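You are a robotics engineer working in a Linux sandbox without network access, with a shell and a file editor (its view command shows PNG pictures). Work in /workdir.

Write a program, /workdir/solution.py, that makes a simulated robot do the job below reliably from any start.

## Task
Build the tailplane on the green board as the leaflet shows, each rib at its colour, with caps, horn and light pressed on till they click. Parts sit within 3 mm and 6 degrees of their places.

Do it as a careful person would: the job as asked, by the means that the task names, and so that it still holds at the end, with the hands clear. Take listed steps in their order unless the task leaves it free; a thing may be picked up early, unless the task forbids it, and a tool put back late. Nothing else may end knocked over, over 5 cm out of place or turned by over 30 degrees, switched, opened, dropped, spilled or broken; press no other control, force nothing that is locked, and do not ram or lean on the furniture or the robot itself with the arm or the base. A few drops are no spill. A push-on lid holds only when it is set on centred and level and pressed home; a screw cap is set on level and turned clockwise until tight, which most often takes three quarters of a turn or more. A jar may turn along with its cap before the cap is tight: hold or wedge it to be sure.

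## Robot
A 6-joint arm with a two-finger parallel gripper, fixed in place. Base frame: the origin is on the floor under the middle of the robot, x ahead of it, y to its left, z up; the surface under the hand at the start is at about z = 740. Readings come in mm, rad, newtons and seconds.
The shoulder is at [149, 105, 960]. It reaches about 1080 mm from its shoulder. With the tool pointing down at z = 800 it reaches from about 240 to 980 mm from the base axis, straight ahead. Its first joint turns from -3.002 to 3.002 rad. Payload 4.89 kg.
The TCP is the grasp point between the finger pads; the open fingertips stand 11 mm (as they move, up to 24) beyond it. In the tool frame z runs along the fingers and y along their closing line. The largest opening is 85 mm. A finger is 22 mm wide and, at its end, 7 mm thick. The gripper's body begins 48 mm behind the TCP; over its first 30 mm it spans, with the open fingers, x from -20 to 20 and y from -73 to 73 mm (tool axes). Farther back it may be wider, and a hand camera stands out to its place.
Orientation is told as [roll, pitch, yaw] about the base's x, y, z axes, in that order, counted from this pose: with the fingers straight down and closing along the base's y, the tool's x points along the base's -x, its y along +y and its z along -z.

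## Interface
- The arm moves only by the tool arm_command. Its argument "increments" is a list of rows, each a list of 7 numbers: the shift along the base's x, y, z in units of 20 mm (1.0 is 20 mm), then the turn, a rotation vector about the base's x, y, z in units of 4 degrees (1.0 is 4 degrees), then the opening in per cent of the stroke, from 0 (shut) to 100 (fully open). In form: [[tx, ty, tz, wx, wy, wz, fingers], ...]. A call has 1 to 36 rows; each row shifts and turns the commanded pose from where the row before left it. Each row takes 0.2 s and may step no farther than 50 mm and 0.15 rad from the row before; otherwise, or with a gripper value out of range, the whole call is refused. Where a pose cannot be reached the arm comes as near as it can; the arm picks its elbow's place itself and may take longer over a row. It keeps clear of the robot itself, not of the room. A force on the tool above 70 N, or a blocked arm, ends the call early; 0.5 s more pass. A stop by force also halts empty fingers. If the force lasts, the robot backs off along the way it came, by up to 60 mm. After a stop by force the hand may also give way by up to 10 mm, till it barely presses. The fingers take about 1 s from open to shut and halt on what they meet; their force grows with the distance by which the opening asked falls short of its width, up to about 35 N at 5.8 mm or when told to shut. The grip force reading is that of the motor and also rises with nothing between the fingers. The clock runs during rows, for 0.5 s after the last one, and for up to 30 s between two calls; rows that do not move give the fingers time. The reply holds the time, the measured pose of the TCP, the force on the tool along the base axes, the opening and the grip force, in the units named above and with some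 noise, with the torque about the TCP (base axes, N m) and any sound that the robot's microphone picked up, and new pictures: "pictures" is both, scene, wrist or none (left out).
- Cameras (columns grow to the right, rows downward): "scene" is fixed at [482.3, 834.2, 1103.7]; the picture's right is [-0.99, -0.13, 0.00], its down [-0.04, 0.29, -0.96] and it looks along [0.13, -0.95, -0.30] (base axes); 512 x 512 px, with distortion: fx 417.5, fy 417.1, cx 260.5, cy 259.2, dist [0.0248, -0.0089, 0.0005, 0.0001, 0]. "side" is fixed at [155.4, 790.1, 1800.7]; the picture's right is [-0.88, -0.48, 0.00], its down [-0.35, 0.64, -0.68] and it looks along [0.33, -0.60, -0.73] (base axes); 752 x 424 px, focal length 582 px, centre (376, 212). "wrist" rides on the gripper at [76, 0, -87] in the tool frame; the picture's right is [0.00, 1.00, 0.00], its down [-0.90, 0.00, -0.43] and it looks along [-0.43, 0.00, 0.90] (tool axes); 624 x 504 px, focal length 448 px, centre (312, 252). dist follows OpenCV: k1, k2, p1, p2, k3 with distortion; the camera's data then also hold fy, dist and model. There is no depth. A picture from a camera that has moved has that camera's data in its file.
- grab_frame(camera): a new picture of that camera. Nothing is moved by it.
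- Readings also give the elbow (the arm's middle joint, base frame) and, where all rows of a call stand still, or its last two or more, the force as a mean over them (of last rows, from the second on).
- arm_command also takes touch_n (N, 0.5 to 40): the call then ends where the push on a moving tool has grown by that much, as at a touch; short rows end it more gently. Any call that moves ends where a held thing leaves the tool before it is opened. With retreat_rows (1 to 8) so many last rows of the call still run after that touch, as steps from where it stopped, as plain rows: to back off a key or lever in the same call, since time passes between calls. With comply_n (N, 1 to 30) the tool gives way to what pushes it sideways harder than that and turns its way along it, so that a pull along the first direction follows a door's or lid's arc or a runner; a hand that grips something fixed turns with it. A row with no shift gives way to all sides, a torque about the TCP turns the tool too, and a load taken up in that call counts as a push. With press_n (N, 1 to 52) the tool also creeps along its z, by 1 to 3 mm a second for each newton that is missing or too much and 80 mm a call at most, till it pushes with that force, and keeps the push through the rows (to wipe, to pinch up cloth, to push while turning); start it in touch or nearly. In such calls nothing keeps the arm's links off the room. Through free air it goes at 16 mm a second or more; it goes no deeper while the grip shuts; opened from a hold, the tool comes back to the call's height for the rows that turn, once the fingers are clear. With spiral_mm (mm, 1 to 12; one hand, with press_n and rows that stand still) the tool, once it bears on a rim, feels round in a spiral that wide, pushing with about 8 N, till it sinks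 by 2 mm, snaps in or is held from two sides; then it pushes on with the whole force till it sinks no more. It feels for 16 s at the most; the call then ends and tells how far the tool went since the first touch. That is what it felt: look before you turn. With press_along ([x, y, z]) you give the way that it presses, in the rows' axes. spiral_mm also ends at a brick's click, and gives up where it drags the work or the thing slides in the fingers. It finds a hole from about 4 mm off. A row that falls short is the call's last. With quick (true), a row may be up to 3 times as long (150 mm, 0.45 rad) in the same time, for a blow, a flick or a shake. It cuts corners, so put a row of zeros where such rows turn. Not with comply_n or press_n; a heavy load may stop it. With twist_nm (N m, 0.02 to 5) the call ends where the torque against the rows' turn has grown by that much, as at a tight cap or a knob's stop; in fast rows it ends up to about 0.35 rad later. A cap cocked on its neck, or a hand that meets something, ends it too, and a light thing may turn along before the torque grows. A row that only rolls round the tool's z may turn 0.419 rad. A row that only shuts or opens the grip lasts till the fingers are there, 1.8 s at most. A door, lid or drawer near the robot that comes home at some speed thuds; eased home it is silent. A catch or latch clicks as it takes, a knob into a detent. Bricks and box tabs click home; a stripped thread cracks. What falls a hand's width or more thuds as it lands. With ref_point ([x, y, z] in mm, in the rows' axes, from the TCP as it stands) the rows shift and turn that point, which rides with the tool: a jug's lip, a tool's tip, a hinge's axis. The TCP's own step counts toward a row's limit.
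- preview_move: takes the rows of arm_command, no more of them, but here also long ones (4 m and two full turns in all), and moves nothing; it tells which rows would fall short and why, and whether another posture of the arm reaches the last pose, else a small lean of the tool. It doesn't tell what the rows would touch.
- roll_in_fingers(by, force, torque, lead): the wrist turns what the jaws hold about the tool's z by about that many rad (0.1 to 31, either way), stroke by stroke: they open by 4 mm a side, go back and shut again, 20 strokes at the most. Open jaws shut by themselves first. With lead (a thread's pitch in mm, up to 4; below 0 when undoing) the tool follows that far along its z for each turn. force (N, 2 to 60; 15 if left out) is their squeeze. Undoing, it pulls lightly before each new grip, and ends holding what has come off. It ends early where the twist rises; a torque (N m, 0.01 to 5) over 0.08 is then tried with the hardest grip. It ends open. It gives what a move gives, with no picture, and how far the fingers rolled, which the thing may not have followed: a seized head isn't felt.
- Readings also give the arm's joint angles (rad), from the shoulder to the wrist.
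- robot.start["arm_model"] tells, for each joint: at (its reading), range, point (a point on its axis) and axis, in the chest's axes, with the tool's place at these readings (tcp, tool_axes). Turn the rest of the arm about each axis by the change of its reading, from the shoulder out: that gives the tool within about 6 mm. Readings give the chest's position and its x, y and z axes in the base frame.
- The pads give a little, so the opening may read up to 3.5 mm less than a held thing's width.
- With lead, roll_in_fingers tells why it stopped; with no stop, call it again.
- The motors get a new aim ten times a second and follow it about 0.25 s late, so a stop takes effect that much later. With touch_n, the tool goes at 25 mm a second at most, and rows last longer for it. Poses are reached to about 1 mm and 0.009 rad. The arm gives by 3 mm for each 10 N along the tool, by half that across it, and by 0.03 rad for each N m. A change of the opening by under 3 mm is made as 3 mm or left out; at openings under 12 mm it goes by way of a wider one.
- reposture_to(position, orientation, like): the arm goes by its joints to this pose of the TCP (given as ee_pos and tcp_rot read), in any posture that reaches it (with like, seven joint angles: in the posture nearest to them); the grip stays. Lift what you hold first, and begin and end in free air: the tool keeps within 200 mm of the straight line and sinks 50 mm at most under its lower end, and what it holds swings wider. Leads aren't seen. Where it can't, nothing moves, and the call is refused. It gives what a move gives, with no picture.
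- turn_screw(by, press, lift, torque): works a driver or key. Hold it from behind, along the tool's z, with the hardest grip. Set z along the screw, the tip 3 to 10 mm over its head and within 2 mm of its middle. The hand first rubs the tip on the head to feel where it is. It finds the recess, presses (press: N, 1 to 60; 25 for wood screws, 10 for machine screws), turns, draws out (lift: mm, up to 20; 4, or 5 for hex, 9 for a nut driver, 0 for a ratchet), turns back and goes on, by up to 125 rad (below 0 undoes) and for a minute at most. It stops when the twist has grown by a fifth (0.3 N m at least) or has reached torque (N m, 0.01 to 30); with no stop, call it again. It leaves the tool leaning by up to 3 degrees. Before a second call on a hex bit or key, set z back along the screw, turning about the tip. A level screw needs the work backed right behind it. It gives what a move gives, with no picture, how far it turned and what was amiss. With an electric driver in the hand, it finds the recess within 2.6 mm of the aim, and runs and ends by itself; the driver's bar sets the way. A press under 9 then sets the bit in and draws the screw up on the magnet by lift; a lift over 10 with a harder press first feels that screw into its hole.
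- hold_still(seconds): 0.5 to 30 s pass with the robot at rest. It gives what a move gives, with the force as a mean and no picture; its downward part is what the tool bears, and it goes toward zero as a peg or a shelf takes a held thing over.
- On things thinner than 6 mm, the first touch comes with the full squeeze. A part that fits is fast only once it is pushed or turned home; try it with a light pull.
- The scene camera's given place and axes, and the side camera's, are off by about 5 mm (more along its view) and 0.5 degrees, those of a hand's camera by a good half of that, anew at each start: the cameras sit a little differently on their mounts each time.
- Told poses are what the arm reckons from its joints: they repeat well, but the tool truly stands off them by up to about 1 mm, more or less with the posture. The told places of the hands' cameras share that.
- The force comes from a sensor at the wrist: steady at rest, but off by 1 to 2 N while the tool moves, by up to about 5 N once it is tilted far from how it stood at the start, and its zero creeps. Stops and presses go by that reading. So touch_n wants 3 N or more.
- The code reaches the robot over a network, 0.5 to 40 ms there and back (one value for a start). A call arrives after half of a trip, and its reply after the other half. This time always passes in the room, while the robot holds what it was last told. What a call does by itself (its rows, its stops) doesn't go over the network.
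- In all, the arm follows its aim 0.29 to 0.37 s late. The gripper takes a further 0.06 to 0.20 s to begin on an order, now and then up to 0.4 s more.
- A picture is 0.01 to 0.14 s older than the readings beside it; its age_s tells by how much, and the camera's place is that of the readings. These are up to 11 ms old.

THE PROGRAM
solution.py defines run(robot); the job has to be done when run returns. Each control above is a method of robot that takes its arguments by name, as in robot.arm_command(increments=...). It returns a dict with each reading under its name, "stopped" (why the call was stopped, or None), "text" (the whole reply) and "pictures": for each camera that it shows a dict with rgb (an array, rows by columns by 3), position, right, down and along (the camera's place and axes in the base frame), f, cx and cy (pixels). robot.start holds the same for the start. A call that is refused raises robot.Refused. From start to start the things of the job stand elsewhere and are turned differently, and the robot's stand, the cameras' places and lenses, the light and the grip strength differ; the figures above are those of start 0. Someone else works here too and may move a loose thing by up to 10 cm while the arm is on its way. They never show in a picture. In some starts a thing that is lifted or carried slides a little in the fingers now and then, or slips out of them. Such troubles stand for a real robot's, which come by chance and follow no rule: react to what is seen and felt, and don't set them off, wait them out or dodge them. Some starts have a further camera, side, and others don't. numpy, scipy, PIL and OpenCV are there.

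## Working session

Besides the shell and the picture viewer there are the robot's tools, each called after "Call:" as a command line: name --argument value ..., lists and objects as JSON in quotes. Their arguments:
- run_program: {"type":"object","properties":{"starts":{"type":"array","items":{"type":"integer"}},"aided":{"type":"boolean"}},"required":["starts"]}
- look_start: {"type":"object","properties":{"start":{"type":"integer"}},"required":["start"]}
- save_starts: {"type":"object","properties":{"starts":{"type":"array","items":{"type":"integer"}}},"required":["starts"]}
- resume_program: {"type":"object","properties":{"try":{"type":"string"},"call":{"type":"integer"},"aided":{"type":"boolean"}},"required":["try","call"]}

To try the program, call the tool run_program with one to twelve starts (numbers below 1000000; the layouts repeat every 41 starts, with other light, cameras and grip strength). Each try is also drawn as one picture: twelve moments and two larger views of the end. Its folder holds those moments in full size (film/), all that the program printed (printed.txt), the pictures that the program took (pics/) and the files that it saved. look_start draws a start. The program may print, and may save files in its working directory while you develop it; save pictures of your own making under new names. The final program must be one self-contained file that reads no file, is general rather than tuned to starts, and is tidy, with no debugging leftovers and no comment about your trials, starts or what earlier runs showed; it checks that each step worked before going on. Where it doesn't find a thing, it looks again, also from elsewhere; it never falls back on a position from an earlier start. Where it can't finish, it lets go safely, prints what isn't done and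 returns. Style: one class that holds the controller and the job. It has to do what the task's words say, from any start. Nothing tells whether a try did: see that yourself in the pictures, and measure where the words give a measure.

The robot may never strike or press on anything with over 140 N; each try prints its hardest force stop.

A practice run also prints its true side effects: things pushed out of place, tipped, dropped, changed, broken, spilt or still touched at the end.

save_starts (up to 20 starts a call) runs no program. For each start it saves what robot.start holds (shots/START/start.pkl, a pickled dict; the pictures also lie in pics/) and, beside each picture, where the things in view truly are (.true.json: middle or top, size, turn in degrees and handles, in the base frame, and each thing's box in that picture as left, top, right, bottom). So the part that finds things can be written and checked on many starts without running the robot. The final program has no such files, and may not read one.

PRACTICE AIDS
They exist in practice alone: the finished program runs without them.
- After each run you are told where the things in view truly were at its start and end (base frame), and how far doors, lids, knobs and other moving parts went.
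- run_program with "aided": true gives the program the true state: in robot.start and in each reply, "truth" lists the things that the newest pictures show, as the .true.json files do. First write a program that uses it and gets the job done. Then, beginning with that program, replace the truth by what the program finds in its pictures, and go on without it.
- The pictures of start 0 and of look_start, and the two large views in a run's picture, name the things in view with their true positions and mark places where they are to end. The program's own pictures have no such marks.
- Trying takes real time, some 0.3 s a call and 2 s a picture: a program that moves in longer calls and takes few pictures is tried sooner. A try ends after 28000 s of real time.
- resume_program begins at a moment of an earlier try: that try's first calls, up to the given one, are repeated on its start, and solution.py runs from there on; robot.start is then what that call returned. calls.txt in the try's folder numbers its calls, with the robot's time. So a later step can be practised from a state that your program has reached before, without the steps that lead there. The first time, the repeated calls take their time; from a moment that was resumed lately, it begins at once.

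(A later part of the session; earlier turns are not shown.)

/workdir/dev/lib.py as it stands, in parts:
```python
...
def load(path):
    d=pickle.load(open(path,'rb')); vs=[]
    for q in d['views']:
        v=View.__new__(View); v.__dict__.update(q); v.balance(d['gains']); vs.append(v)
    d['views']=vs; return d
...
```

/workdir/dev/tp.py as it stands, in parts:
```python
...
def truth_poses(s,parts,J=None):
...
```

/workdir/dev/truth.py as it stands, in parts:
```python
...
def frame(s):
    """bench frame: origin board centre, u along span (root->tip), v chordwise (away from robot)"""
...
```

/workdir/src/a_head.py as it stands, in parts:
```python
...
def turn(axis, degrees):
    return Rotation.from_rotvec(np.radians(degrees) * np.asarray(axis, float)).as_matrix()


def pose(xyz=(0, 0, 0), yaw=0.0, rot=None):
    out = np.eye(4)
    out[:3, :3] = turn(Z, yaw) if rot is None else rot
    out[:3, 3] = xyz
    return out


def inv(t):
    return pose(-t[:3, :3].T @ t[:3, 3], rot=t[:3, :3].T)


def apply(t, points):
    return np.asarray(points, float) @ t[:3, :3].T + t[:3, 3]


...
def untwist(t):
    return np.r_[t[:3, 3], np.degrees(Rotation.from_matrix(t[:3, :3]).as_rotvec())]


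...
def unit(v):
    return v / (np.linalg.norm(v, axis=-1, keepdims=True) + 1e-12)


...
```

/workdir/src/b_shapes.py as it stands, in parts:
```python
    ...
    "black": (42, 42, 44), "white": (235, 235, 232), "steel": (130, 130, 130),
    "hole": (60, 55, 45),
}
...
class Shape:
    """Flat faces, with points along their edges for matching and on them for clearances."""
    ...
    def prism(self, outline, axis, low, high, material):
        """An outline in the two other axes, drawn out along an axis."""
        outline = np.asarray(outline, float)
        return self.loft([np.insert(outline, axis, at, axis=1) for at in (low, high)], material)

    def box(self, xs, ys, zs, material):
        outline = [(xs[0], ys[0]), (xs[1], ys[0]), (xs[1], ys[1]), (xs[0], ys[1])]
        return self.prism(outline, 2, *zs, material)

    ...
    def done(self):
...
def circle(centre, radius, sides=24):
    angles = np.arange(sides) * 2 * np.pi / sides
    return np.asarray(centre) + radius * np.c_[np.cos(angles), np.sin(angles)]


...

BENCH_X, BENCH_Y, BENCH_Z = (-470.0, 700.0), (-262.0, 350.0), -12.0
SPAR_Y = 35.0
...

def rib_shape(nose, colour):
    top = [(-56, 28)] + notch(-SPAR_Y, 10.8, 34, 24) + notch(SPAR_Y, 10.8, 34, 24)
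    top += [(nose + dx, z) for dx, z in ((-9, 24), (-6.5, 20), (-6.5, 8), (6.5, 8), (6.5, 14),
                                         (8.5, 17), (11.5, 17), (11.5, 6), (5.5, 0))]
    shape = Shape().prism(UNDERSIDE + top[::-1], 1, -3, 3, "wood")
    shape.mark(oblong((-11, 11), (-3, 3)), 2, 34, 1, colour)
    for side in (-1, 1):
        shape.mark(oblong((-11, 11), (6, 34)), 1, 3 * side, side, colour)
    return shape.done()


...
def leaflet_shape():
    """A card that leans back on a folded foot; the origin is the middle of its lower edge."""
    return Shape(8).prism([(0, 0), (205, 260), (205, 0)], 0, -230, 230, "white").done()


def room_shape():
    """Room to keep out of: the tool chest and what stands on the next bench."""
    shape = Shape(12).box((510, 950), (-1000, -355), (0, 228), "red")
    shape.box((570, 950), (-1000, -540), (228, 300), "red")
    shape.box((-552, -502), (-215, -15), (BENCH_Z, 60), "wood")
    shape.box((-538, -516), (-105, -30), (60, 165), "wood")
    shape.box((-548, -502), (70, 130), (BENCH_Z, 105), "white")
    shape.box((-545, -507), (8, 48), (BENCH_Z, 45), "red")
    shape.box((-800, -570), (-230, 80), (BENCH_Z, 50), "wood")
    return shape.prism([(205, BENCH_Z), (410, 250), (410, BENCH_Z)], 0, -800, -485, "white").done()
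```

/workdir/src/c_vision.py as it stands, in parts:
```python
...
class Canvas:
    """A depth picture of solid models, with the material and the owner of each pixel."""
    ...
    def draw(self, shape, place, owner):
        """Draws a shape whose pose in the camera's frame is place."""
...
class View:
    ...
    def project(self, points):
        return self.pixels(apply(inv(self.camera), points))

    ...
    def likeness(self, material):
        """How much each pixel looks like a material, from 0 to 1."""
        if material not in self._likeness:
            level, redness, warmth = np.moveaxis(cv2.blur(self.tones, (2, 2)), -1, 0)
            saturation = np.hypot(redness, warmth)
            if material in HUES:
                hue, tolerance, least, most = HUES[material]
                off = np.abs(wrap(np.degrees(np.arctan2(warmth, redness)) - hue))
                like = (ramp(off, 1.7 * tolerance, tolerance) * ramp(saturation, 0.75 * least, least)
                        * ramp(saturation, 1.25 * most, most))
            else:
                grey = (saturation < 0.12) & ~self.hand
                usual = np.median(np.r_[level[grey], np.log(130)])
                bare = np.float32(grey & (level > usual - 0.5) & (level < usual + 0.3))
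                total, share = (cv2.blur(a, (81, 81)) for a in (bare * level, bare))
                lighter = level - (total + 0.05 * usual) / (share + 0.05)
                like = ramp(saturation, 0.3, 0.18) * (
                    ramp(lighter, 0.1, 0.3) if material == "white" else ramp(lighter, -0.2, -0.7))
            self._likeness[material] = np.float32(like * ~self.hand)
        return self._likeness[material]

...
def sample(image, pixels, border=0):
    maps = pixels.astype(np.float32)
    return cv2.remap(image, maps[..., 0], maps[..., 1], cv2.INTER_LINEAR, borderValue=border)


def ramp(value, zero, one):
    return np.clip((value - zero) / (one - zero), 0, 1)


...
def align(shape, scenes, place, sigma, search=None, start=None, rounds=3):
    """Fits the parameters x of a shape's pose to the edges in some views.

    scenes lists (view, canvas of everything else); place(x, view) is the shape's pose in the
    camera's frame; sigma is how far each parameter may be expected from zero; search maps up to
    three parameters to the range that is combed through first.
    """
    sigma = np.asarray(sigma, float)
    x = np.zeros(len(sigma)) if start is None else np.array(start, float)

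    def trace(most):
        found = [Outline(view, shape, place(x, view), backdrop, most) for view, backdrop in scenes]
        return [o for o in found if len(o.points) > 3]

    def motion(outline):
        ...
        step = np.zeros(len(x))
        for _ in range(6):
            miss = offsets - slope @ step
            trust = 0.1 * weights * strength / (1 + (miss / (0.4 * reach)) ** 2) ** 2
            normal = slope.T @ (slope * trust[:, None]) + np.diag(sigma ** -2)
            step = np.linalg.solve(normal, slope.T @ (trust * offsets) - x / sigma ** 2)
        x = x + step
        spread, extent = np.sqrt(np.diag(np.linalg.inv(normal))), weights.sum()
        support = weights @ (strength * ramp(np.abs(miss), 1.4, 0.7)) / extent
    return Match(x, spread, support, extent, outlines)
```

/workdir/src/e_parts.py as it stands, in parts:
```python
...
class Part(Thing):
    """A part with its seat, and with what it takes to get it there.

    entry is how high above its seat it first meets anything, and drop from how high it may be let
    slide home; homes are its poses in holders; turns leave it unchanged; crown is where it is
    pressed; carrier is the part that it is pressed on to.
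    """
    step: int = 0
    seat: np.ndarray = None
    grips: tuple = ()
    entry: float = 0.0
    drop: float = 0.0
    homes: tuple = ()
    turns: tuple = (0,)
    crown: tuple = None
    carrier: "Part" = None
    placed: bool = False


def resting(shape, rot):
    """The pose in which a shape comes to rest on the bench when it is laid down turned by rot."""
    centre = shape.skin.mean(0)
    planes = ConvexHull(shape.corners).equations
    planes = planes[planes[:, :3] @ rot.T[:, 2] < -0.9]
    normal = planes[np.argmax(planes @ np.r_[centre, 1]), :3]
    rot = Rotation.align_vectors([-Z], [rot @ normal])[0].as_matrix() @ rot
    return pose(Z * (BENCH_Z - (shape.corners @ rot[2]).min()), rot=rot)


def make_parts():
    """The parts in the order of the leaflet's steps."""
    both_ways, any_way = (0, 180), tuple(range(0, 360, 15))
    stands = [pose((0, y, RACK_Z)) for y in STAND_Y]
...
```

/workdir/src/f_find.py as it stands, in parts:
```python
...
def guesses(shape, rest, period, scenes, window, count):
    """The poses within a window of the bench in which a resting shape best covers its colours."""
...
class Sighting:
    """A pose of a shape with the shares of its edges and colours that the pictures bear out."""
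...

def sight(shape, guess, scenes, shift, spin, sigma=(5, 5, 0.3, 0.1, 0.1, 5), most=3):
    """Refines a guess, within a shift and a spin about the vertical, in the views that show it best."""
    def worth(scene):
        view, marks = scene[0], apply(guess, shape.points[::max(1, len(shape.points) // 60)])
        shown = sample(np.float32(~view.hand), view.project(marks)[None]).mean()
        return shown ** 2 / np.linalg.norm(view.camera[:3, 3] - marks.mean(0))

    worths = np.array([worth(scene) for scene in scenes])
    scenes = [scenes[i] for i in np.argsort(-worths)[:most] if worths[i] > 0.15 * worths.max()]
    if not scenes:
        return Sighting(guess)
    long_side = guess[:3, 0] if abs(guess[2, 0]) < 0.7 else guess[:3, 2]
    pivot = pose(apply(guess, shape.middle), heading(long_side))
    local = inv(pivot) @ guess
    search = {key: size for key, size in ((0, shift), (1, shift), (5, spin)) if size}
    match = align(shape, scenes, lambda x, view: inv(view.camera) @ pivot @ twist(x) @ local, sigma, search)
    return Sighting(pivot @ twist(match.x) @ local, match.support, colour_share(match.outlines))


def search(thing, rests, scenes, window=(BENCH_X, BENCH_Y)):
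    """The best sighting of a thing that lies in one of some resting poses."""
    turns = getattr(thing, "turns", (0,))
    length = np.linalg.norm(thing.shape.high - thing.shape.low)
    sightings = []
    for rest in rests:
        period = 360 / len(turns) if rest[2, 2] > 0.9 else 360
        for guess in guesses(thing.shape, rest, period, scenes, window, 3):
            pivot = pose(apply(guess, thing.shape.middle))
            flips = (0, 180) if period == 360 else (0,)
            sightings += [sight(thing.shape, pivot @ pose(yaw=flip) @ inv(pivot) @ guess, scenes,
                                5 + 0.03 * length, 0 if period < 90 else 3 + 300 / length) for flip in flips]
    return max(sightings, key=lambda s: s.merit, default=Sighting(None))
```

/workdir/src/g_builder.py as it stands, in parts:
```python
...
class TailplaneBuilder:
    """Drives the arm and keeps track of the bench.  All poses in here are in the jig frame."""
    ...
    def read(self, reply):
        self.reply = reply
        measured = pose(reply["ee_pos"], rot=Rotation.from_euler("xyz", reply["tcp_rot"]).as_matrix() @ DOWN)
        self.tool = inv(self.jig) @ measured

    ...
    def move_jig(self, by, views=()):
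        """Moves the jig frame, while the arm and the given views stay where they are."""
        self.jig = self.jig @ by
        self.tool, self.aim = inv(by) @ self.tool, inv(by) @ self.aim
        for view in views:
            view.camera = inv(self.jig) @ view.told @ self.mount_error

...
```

View /tmp/m.png

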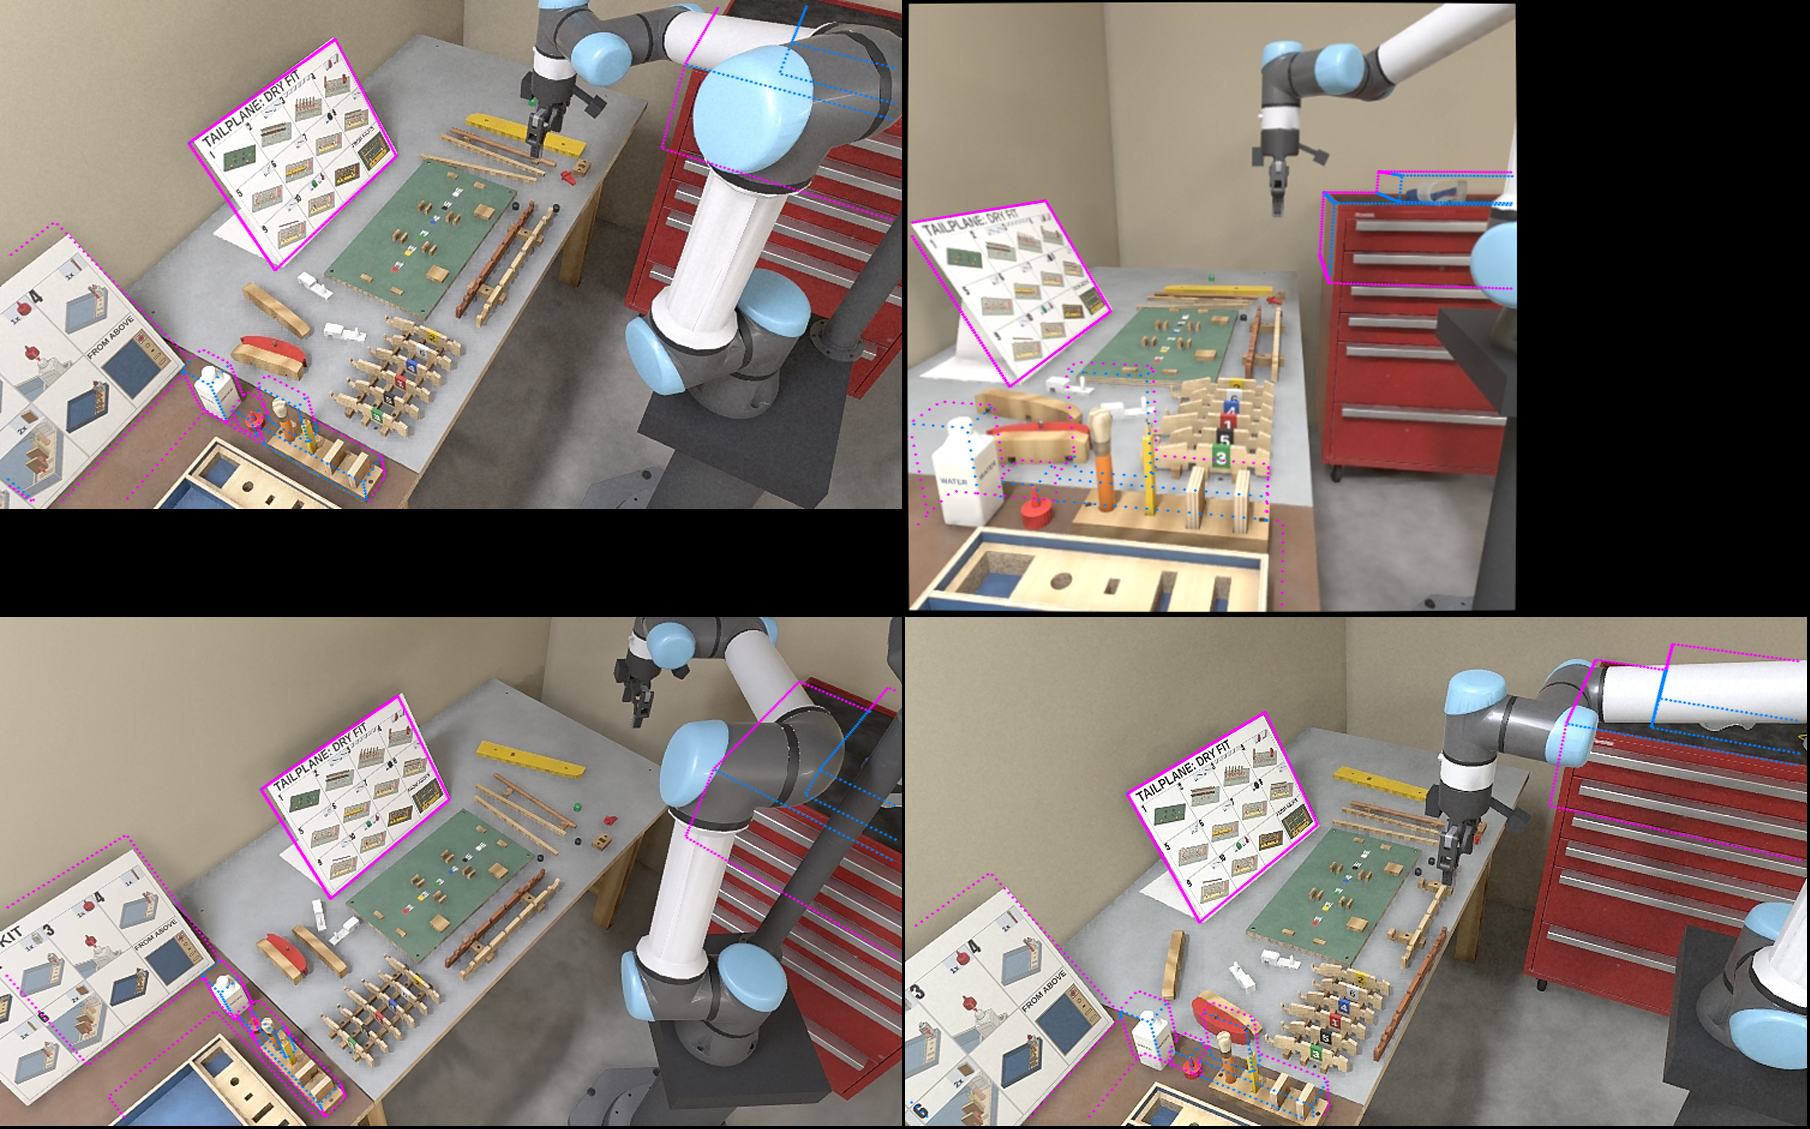

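```bash
cd /workdir; python - <<'E'
s=open('src/b_shapes.py').read()
s=s.replace('''    return Shape(8).prism([(0, 0), (205, 260), (205, 0)], 0, -230, 230, "white").done()''','''    shape = Shape(6).prism([(0, 0), (137, 263), (138, 262.5), (1, 0)], 0, -210, 210, "white")
    return shape.prism([(20, 0), (110, 190), (190, 0)], 0, -80, 80, "white").done()''')
s=s.replace('(-470.0, 700.0), (-262.0, 350.0), -12.0','(-470.0, 700.0), (-262.0, 440.0), -12.0')
s=s.replace('''shape.prism([(205, BENCH_Z), (410, 250), (410, BENCH_Z)], 0, -800, -485, "white")''','''shape.prism([(195, BENCH_Z), (335, 260), (400, BENCH_Z)], 0, -900, -485, "white")''')
open('src/b_shapes.py','w').write(s)
s=open('src/g_builder.py').read()
s+='''    def scenes(self, views, *without):
        """The views, each with a depth picture of all that is known to stand on the bench."""
        things = [t for t in (self.board, self.holders, self.leaflet, *self.parts)
                  if t.pose is not None and t is not self.held and t not in without]
        scenes = [(view, Canvas(view)) for view in views]
        for (view, canvas), (owner, thing) in itertools.product(scenes, enumerate(things)):
            canvas.draw(thing.shape, inv(view.camera) @ thing.pose, owner)
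        return scenes

    def locate(self, part, views, window=(BENCH_X, BENCH_Y)):
        """Looks for a part in some views: in its holders, then upright on the bench, then lying."""
        scenes = self.scenes(views, part)
        taken = [p.pose[:3, 3] for p in self.parts if p is not part and p.pose is not None]
        homes = [h for h in part.homes if all(np.linalg.norm(h[:3, 3] - t) > 8 for t in taken)]
        rests = [[np.eye(3)], [turn(X, 90), turn(X, -90)], [turn(X, 180), turn(Y, 90), turn(Y, -90)]]
        best = max((sight(part.shape, home, scenes, 3, 1.5) for home in homes),
                   key=lambda s: s.merit, default=Sighting(None))
        for rots in rests:
            if best.merit > 0.6:
                break
            found = search(part, [resting(part.shape, rot) for rot in rots], scenes, window)
            best = max(best, found, key=lambda s: s.merit)
        part.pose = best.pose if best.merit > 0.35 else None
        return best

'''
open('src/g_builder.py','w').write(s)
s=open('src/f_find.py').read()
s+='''def spot_leaflet(shape, scenes):
    """The leaflet behind the board, found by the white margin along its lower edge."""
    margin = Shape().box((-210, 210), (-4, 4), (0, 1), "white").done()
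    found = guesses(margin, pose(Z * BENCH_Z), 180, scenes, (BENCH_X, (125, BENCH_Y[1])), 2)
    found = [g @ pose(yaw=0 if g[0, 0] > 0 else 180) @ pose(-7 * Y) for g in found]
    return max((sight(shape, g, scenes, 14, 3, most=5) for g in found),
               key=lambda s: s.support, default=Sighting(None))


'''
s=s.replace('''    turns = getattr(thing, "turns", (0,))
    length = np.linalg.norm(thing.shape.high - thing.shape.low)''','''    length = np.linalg.norm(part.shape.high - part.shape.low)''').replace('def search(thing,','def search(part,').replace('thing.shape','part.shape').replace('len(turns)','len(part.turns)').replace('sighting of a thing','sighting of a part')
open('src/f_find.py','w').write(s)
E
cat > dev/t8.py <<'E'
from tp import *
import sys
class Fake:
    def __init__(s,k): s.start=pickle.load(open(f'/workdir/shots/{k}/start.pkl','rb'))
def builder(s,d=None):
    b=TailplaneBuilder(Fake(s)); f=frame(s); b.move_jig(inv(b.jig)@(d['jig'] if d else pose((f[0],f[1],752),f[2]))); b.room.pose=np.eye(4); return b
if __name__=='__main__':
  for s in (0,1,8):
    d=load(f'/workdir/runs/008_start{s}/views.pkl'); vs=d['views']; b=builder(s,d); tp=truth_poses(s,b.parts,d['jig'])
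    t0=time.time(); L=spot_leaflet(b.leaflet.shape,b.scenes(vs)); b.leaflet.pose=L.pose; print('leaflet',untwist(L.pose),L.support,time.time()-t0)
    for p in b.parts:
        t0=time.time(); r=b.locate(p,vs)
        e='' if p.name not in tp or r.pose is None else min((untwist(inv(tp[q]@pose(yaw=a))@r.pose) for a in p.turns for q in tp if q.split()[-1]==p.name.split()[-1]),key=lambda e:e@e).round(1)
        print('%-17s sup %.2f col %.2f %.1fs'%(p.name,r.support,r.colour,time.time()-t0),e if len(e) else untwist(r.pose).round(1))
E
cd dev; python t8.py
```

```text
leaflet [-16.47 201.21 -12.17   0.03   0.    -1.44] 0.7929662526553427 1.276714563369751
main spar         sup 0.62 col 1.00 0.4s [ 0.1 -1.  -0.   0.   0.  -0.2]
hinge spar        sup 0.84 col 1.00 0.2s [ 0.1  0.1 -0.   0.  -0.   0.1]
red rib           sup 0.82 col 1.00 0.6s [ 0.3 -0.2 -0.1 -0.  -0.   0.1]
yellow rib        sup 0.77 col 1.00 0.5s [-0.3 -0.3  0.  -0.  -0.   0. ]
green rib         sup 0.90 col 0.78 0.4s [ 0.2 -0.2 -0.1  0.  -0.   0.1]
blue rib          sup 0.74 col 1.00 0.4s [-0.5 -0.  -0.1 -0.  -0.  -0. ]
black rib         sup 0.36 col 0.74 10.6s [-22.7  -8.9  51.9   0.6 -90.    0.6]
white rib         sup 0.78 col 0.68 0.3s [-0.7 -0.2  0.   0.  -0.   0.1]
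root block        sup 0.67 col 1.00 1.7s [ 0.6 -0.  -0.1  0.  -0.   0.1]
tip block         sup 0.71 col 1.00 2.7s [ 0.3 -0.5 -0.  -0.   0.  -0.2]
root bracket      sup 0.90 col 1.00 1.9s [-0.2 -0.4 -0.1 -0.   0.   0.4]
tip bracket       sup 0.83 col 1.00 2.0s [-0.3 -0.1  0.1 -0.   0.  -0.2]
elevator          sup 0.67 col 1.00 2.8s [-0.7  0.1  0.1 -0.   0.   0.4]
root cap          sup 0.94 col 1.00 0.8s [ 163.1 -130.9  -12.     0.    -0.    -0.1]
tip cap           sup 0.94 col 1.00 0.8s [ 200.4 -211.5  -12.     0.    -0.    -0. ]
front stringer    sup 0.76 col 1.00 1.6s [-0.4 -0.4 -0.4 -0.   0.   0.4]
rear stringer     sup 0.76 col 1.00 1.6s [-28.5  -0.4  -0.   -0.   -0.   -0. ]
leading edge rod  sup 0.84 col 1.00 0.5s [-1.4 -0.1  0.  -0.  -0.   0.3]
light             sup 0.95 col 1.00 0.9s [537.3  -1.5 -12.    0.   -0.   -0. ]
horn              sup 0.90 col 1.00 2.8s [ 309.1 -188.8   -2.6  -26.8 -126.8  102.3]
leaflet [  2.55 170.01 -11.81  -0.02   0.02   1.92] 0.7175458073265361 1.1924493312835693
main spar         sup 0.58 col 1.00 11.4s [   1.8   -0.7   24.2 -180.     0.3   -0. ]
hinge spar        sup 0.82 col 1.00 0.4s [-1.  -0.5  0.1  0.  -0.  -0.1]
red rib           sup 0.69 col 1.00 0.6s [ 0.7  1.2  0.2 -0.  -0.  -0.1]
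yellow rib        sup 0.67 col 1.00 0.5s [ 0.1  1.2  0.2 -0.   0.  -0.3]
green rib         sup 0.80 col 0.68 0.4s [ 0.2  0.8  0.2  0.  -0.   0. ]
blue rib          sup 0.61 col 1.00 0.4s [-0.4 -0.5  0.2  0.   0.   0.2]
black rib         sup 0.34 col 1.00 10.4s [ 277.3 -945.4   52.2 -126.6   -1.4 -126.6]
white rib         sup 0.61 col 0.61 10.2s [ 0.5  0.7  0.2 -0.  -0.  -0.1]
root block        sup 0.83 col 1.00 1.7s [ 0.5  0.6  0.1 -0.  -0.  -0.3]
tip block         sup 0.69 col 1.00 2.8s [-0.3  0.7  0.2  0.   0.   0. ]
root bracket      sup 0.78 col 1.00 1.8s [-0.6 -0.4  0.2  0.   0.  -0.1]
tip bracket       sup 0.78 col 1.00 1.8s [-0.8  0.5  0.2  0.  -0.   0.6]
elevator          sup 0.64 col 1.00 2.6s [ 0.1  0.5  0.4  0.  -0.  -0.2]
root cap          sup 0.87 col 1.00 0.8s [ 315.8 -164.2  -12.     0.     0.    -0.1]
tip cap           sup 0.85 col 1.00 0.8s [ 210.1 -128.6  -12.     0.    -0.    -0. ]
front stringer    sup 0.78 col 1.00 1.4s [28.1  0.7  1.  -0.   0.   0.3]
rear stringer     sup 0.77 col 1.00 1.4s [ 0.1  0.5  0.6 -0.  -0.  -0.5]
leading edge rod  sup 0.78 col 1.00 1.9s [-0.2 -0.7  0.3 -7.5 -0.   0.2]
light             sup 0.64 col 1.00 0.8s [409.2 -95.1 -12.   -0.   -0.   -0.1]
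horn              sup 0.77 col 1.00 2.7s [ 421.3 -181.7   -2.6   83.8   69.    55.7]
leaflet [  0.31 188.2  -12.15   0.02  -0.01  -8.42] 0.8651911399224714 1.0369691848754883
main spar         sup 0.60 col 1.00 11.0s [  1.    1.1  23.5 180.    0.    0. ]
hinge spar        sup 0.84 col 1.00 1.8s [ 0.8 -0.6 -0.5 -0.   0.  -0.5]
red rib           sup 0.71 col 1.00 0.5s [ 0.1 -0.2 -0.5 -0.  -0.  -0. ]
yellow rib        sup 0.73 col 1.00 0.5s [-0.5 -0.3 -0.4 -0.  -0.   0. ]
green rib         sup 0.89 col 0.81 0.4s [-0.  -0.5 -0.5  0.  -0.   0. ]
blue rib          sup 0.67 col 1.00 0.4s [-0.7 -0.1 -0.5 -0.  -0.  -0. ]
black rib         sup 0.52 col 1.00 11.1s [   8.9 -544.    83.5    1.1   90.    -1.1]
white rib         sup 0.70 col 0.73 10.4s [-0.9 -0.3 -0.4  0.  -0.   0. ]
root block        sup 0.55 col 1.00 8.0s [ 0.1  9.9  9.6 90.   0.1  0.1]
tip block         sup 0.81 col 1.00 2.6s [ 0.5  0.3 -0.5  0.  -0.  -0.3]
root bracket      sup 0.87 col 1.00 1.6s [-0.   0.2 -0.5 -0.   0.  -0.5]
tip bracket       sup 0.83 col 1.00 1.6s [ 0.2 -0.5 -0.3  0.  -0.  -0. ]
elevator          sup 0.75 col 1.00 2.7s [-0.1  0.3 -0.5  0.  -0.   0.3]
root cap          sup 1.00 col 1.00 0.7s [ 179.5 -148.3  -12.     0.    -0.     0. ]
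tip cap           sup 0.99 col 1.00 0.7s [ 128.8 -133.8  -12.     0.    -0.    -0.1]
front stringer    sup 0.86 col 1.00 1.5s [-0.3 -0.1  0.  -0.   0.   0.3]
rear stringer     sup 0.80 col 1.00 1.6s [-30.6  -0.8  -0.4  -0.   -0.    0.2]
leading edge rod  sup 0.84 col 1.00 0.5s [-1.5  0.2 -0.5  0.   0.   0.1]
light             sup 0.83 col 1.00 0.8s [ 372.2 -170.5  -12.     0.    -0.     0.1]
horn              sup 0.91 col 1.00 2.9s [ 294.6 -215.1   -2.6   82.5   71.3   57.5]
```

```bash
cd /workdir; python - <<'E'
s=open('src/b_shapes.py').read()
s=s.replace('angles = np.arange(sides) * 2 * np.pi / sides','angles = (np.arange(sides) + 0.5) * 2 * np.pi / sides')
s=s.replace('"hole": (60, 55, 45),','"hole": (60, 55, 45), "ink": (90, 90, 92),')
s=s.replace('''def rib_shape(nose, colour):
''','''def rib_shape(nose, colour):
    colour = colour.replace("black", "ink")
''')
open('src/b_shapes.py','w').write(s)
s=open('src/c_vision.py').read()
s=s.replace('''                like = ramp(saturation, 0.3, 0.18) * (
                    ramp(lighter, 0.1, 0.3) if material == "white" else ramp(lighter, -0.2, -0.7))''','''                limits = {"white": (0.1, 0.3), "black": (-0.2, -0.7), "ink": (0.45, 0.2)}[material]
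                like = ramp(saturation, 0.3, 0.18) * ramp(lighter, *limits)''')
s=s.replace('''        support = weights @ (strength * ramp(np.abs(miss), 1.4, 0.7)) / extent
''','''        borne = strength * ramp(np.abs(miss), 1.4, 0.7)
        bearing = weights[:, None] * unit(slope[:, :3])[:, :2] ** 2
        support = (weights @ borne / extent + ((borne @ bearing + 3) / (bearing.sum(0) + 10)).min()) / 2
''')
s=s.replace('''    three parameters to the range that is combed through first.
''','''    three parameters to the range that is combed through first.  The first three parameters are
    shifts; the edges that fix the worse borne out of the first two count for half of the support.
''')
open('src/c_vision.py','w').write(s)
s=open('src/f_find.py').read()
a=s.index('    def worth(scene):'); b=s.index('    long_side = guess')
s=s[:a]+'''    marks = apply(guess, shape.points[::max(1, len(shape.points) // 60)])
    worth = np.array([sample(np.float32(~view.hand), view.project(marks)[None])[0]
                      / np.linalg.norm(view.camera[:3, 3] - marks, axis=1) for view, _ in scenes])
    chosen = []
    while len(chosen) < most and worth.max() > 1e-4:
        chosen.append(worth.sum(1).argmax())
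        worth[:, worth[chosen[-1]] > 0] *= 0.3
        worth[chosen[-1]] = 0
    scenes = [scenes[i] for i in chosen]
    if not scenes:
        return Sighting(guess)
'''+s[b:]
s=s.replace('5), most=3):','5), most=4):')
s=s.replace('''    return max(sightings, key=lambda s: s.merit, default=Sighting(None))


def spot_leaflet''','''    return max(sightings, key=lambda s: s.merit, default=Sighting(None))


def spot_leaflet''')
open('src/f_find.py','w').write(s)
s=open('src/g_builder.py').read()
a=s.index('        rests = [[np.eye(3)]'); b=s.index('        part.pose = best.pose if')
s=s[:a]+'''        best = max((sight(part.shape, home, scenes, 3, 1.5) for home in homes),
                   key=lambda s: s.merit, default=Sighting(None))
        for rests in (part.rests[:1], part.rests[1:]):
            if best.merit > 0.6:
                break
            found = search(part, rests, scenes, window)
            if found.merit > 1.15 * best.merit:
                best = found
'''+s[b:]
open('src/g_builder.py','w').write(s)
s=open('src/e_parts.py').read()
s=s.replace('''    placed: bool = False

''','''    placed: bool = False

    @functools.cached_property
    def rests(self):
        """The different poses in which it can lie on the bench, upright first."""
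        rests = []
        for axis, degrees in ((X, 0), (X, 90), (X, -90), (X, 180), (Y, 90), (Y, -90)):
            rest = resting(self.shape, turn(axis, degrees))
            heights = np.percentile(apply(rest, self.shape.skin)[:, 2] - BENCH_Z, [20, 40, 60, 80, 100])
            alike = any(np.abs(heights - h).max() < 0.6 and (len(self.turns) > 1 or rest[2, :3] @ r[2, :3] > 0.9)
                        for r, h in rests)
            if heights[-1] < 53 and not alike:
                rests.append((rest, heights))
        return [rest for rest, _ in rests]

''')
open('src/e_parts.py','w').write(s)
E
cd dev; python - <<'E'
from lib import *
for p in make_parts(): print(p.name,[ (r[2,:3].round(2).tolist()) for r in p.rests])
E
python t8.py | cut -c1-90
```

```text
main spar [[0.0, 0.0, 1.0], [0.0, 1.0, 0.0], [0.0, -1.0, 0.0], [0.0, 0.0, -1.0]]
hinge spar [[0.0, 0.0, 1.0], [0.0, 1.0, 0.0], [0.0, -1.0, 0.0], [0.0, 0.0, -1.0]]
red rib [[0.0, 0.0, 1.0], [-0.0, 1.0, -0.0], [-0.0, -1.0, -0.0], [-0.0, -0.0, -1.0]]
yellow rib [[0.0, 0.0, 1.0], [-0.0, 1.0, 0.0], [-0.0, -1.0, 0.0], [-0.0, -0.0, -1.0]]
green rib [[0.0, 0.0, 1.0], [-0.0, 1.0, 0.0], [-0.0, -1.0, 0.0], [-0.0, -0.0, -1.0]]
blue rib [[0.0, 0.0, 1.0], [-0.0, 1.0, 0.0], [-0.0, -1.0, 0.0], [-0.0, -0.0, -1.0]]
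black rib [[0.0, 0.0, 1.0], [0.0, 1.0, 0.0], [0.0, -1.0, 0.0], [0.0, 0.0, -1.0]]
white rib [[0.0, 0.0, 1.0], [0.0, 1.0, 0.0], [0.0, -1.0, 0.0], [0.0, 0.0, -1.0]]
root block [[0.0, 0.0, 1.0], [0.0, 1.0, 0.0], [0.0, -1.0, 0.0], [0.0, 0.0, -1.0]]
tip block [[0.0, 0.0, 1.0], [-0.03, 1.0, 0.0], [0.0, -1.0, 0.0], [0.0, -0.17, -0.99]]
root bracket [[0.0, 0.0, 1.0], [0.0, 1.0, 0.0], [0.0, -1.0, 0.0], [-0.17, -0.0, -0.99]]
tip bracket [[0.0, 0.0, 1.0], [0.0, 1.0, 0.0], [0.0, -1.0, 0.0], [-0.17, -0.0, -0.99]]
elevator [[0.0, 0.0, 1.0], [-0.03, 1.0, 0.0], [0.0, 0.0, -1.0]]
root cap [[0.0, 0.0, 1.0], [-0.26, 0.97, 0.0], [-0.17, -0.1, -0.98]]
tip cap [[0.0, 0.0, 1.0], [-0.26, 0.97, 0.0], [-0.17, -0.1, -0.98]]
front stringer [[0.0, 0.0, 1.0]]
rear stringer [[0.0, 0.0, 1.0]]
leading edge rod [[0.0, 0.0, 1.0]]
light [[0.0, 0.0, 1.0], [-0.26, 0.97, -0.0], [-0.12, -0.12, -0.98]]
horn [[0.0, 0.0, 1.0], [0.0, 0.98, -0.21], [0.0, 0.0, -1.0], [-0.97, 0.0, -0.25]]
leaflet [-16.48 201.25 -12.17   0.03   0.    -1.46] 0.7206709103007709 1.546553134918213
main spar         sup 0.61 col 1.00 0.6s [ 0.2 -0.9  0.   0.   0.  -0.2]
hinge spar        sup 0.77 col 1.00 0.3s [ 0.  -0.   0.3  0.   0.   0.1]
red rib           sup 0.77 col 1.00 0.6s [ 0.3 -0.3 -0.1 -0.  -0.  -0.1]
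yellow rib        sup 0.75 col 1.00 0.5s [-0.3 -0.3  0.  -0.  -0.   0. ]
green rib         sup 0.83 col 0.78 0.5s [ 0.2 -0.3 -0.1 -0.  -0.  -0.2]
blue rib          sup 0.72 col 1.00 0.5s [-0.5 -0.1 -0.2 -0.   0.  -0.2]
black rib         sup 0.76 col 0.97 0.4s [ 0.  -0.4 -0.1 -0.  -0.  -0.1]
white rib         sup 0.76 col 0.70 0.3s [-0.7 -0.2  0.   0.   0.   0.1]
root block        sup 0.74 col 1.00 1.9s [ 0.8  0.1 -0.2  0.  -0.   0.2]
tip block         sup 0.73 col 1.00 3.1s [ 0.3 -0.5 -0.1 -0.  -0.  -0.1]
root bracket      sup 0.89 col 1.00 2.1s [-0.2 -0.4 -0.1 -0.   0.   0.4]
tip bracket       sup 0.82 col 1.00 2.3s [-0.2 -0.1  0.1 -0.   0.  -0.2]
elevator          sup 0.67 col 1.00 2.8s [-0.6  0.1  0.1 -0.   0.   0.4]
root cap          sup 0.90 col 1.00 0.9s [ 163.1 -130.9  -12.     0.    -0.     0.1]
tip cap           sup 0.89 col 1.00 0.8s [ 200.4 -211.6  -12.     0.    -0.     0. ]
front stringer    sup 0.68 col 1.00 1.5s [-0.1 -0.7 -0.2  0.   0.  -0.1]
rear stringer     sup 0.67 col 1.00 1.7s [-0.3 -0.4 -0.4  0.   0.   0.4]
leading edge rod  sup 0.68 col 1.00 0.5s [-1.2  0.2  0.2  0.  -0.   0.2]
light             sup 0.92 col 1.00 0.9s [537.3  -1.5 -12.    0.   -0.   -0. ]
horn              sup 0.88 col 1.00 3.7s [ 309.1 -188.8   -2.6  100.6  -21.3  -17.2]
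leaflet [  2.72 169.81 -11.81  -0.02  -0.     1.97] 0.5584192449982841 1.2054414749145508
main spar         sup 0.52 col 1.00 10.1s [-0.2 -0.5  0.2  0.  -0.  -0.2]
hinge spar        sup 0.70 col 1.00 0.3s [-1.  -0.3  0.3  0.  -0.  -0.1]
red rib           sup 0.70 col 1.00 0.7s [ 0.5  1.2  0.2 -0.  -0.  -0.2]
yellow rib        sup 0.66 col 1.00 0.6s [ 0.1  1.2  0.2 -0.   0.  -0.3]
green rib         sup 0.78 col 0.68 0.5s [ 0.2  0.8  0.2  0.  -0.   0. ]
blue rib          sup 0.57 col 1.00 9.3s [-0.2 -0.4  0.2  0.  -0.   0.5]
black rib         sup 0.64 col 0.43 9.3s [ 0.2  1.4  0.2 -0.   0.  -0. ]
white rib         sup 0.61 col 0.60 8.8s [ 0.4  0.7  0.2 -0.  -0.  -0.1]
root block        sup 0.77 col 1.00 1.8s [ 0.5  0.6  0.1 -0.  -0.  -0.3]
tip block         sup 0.68 col 1.00 3.2s [-0.3  0.7  0.2  0.   0.   0. ]
root bracket      sup 0.76 col 1.00 2.0s [-0.6 -0.4  0.2  0.   0.  -0.1]
tip bracket       sup 0.74 col 1.00 2.2s [-0.7  0.4  0.1  0.   0.   0.6]
elevator          sup 0.61 col 1.00 2.9s [ 0.1  0.6  0.3  0.  -0.  -0.3]
root cap          sup 0.84 col 1.00 1.1s [ 315.8 -164.2  -12.     0.     0.     0.1]
tip cap           sup 0.83 col 1.00 1.0s [ 210.  -128.6  -12.     0.    -0.     0.1]
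front stringer    sup 0.73 col 1.00 1.5s [ 0.2  0.6  0.7 -0.  -0.   0.3]
rear stringer     sup 0.70 col 1.00 2.0s [ 0.2  0.5  0.5 -0.  -0.  -0.5]
leading edge rod  sup 0.69 col 1.00 2.6s [-0.2  0.3 -0.2  0.   0.   0.2]
light             sup 0.59 col 1.00 2.3s [409.1 -95.1 -12.   -0.   -0.    0. ]
horn              sup 0.76 col 1.00 3.9s [ 421.3 -181.7   -2.6   83.8   69.    55.7]
leaflet [  0.36 188.3  -12.15   0.02  -0.01  -8.46] 0.7345458213783718 1.2098908424377441
main spar         sup 0.59 col 1.00 11.0s [-0.2 -1.1 -0.4  0.   0.  -0. ]
hinge spar        sup 0.71 col 1.00 2.1s [ 0.6 -0.6 -0.4 -0.1 -0.  -0.4]
red rib           sup 0.68 col 1.00 0.7s [ 0.1 -0.3 -0.5 -0.  -0.   0. ]
yellow rib        sup 0.71 col 1.00 0.6s [-0.5 -0.3 -0.4 -0.  -0.   0. ]
green rib         sup 0.84 col 0.82 0.5s [ 0.1 -0.5 -0.5 -0.  -0.   0.1]
blue rib          sup 0.64 col 1.00 0.4s [-0.6 -0.1 -0.5 -0.  -0.  -0. ]
black rib         sup 0.73 col 1.00 0.3s [ 0.2 -0.7 -0.5 -0.   0.   0.2]
white rib         sup 0.68 col 0.74 8.1s [-0.8 -0.4 -0.4  0.  -0.   0. ]
root block        sup 0.55 col 1.00 5.6s [ 0.5  0.4 -0.4  0.  -0.  -0.3]
tip block         sup 0.81 col 1.00 2.5s [ 0.4  0.3 -0.5  0.  -0.  -0.2]
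root bracket      sup 0.87 col 1.00 1.8s [-0.   0.2 -0.5 -0.   0.  -0.5]
tip bracket       sup 0.82 col 1.00 1.8s [ 0.2 -0.5 -0.3  0.  -0.  -0. ]
elevator          sup 0.76 col 1.00 2.8s [-0.1  0.2 -0.5  0.  -0.   0.3]
root cap          sup 0.96 col 1.00 0.9s [ 179.5 -148.3  -12.     0.    -0.     0. ]
tip cap           sup 0.96 col 1.00 0.8s [ 128.8 -133.8  -12.     0.    -0.    -0. ]
front stringer    sup 0.84 col 1.00 1.5s [-0.1 -0.1  0.1 -0.   0.   0.3]
rear stringer     sup 0.67 col 1.00 1.6s [ 0.4 -1.  -0.5  0.  -0.   0.6]
leading edge rod  sup 0.74 col 1.00 0.5s [ 0.4  0.2 -0.5  0.  -0.   0. ]
light             sup 0.77 col 1.00 0.8s [ 372.2 -170.5  -12.     0.    -0.    -0.1]
horn              sup 0.87 col 1.00 3.8s [ 294.6 -215.1   -2.6   82.5   71.3   57.5]
```

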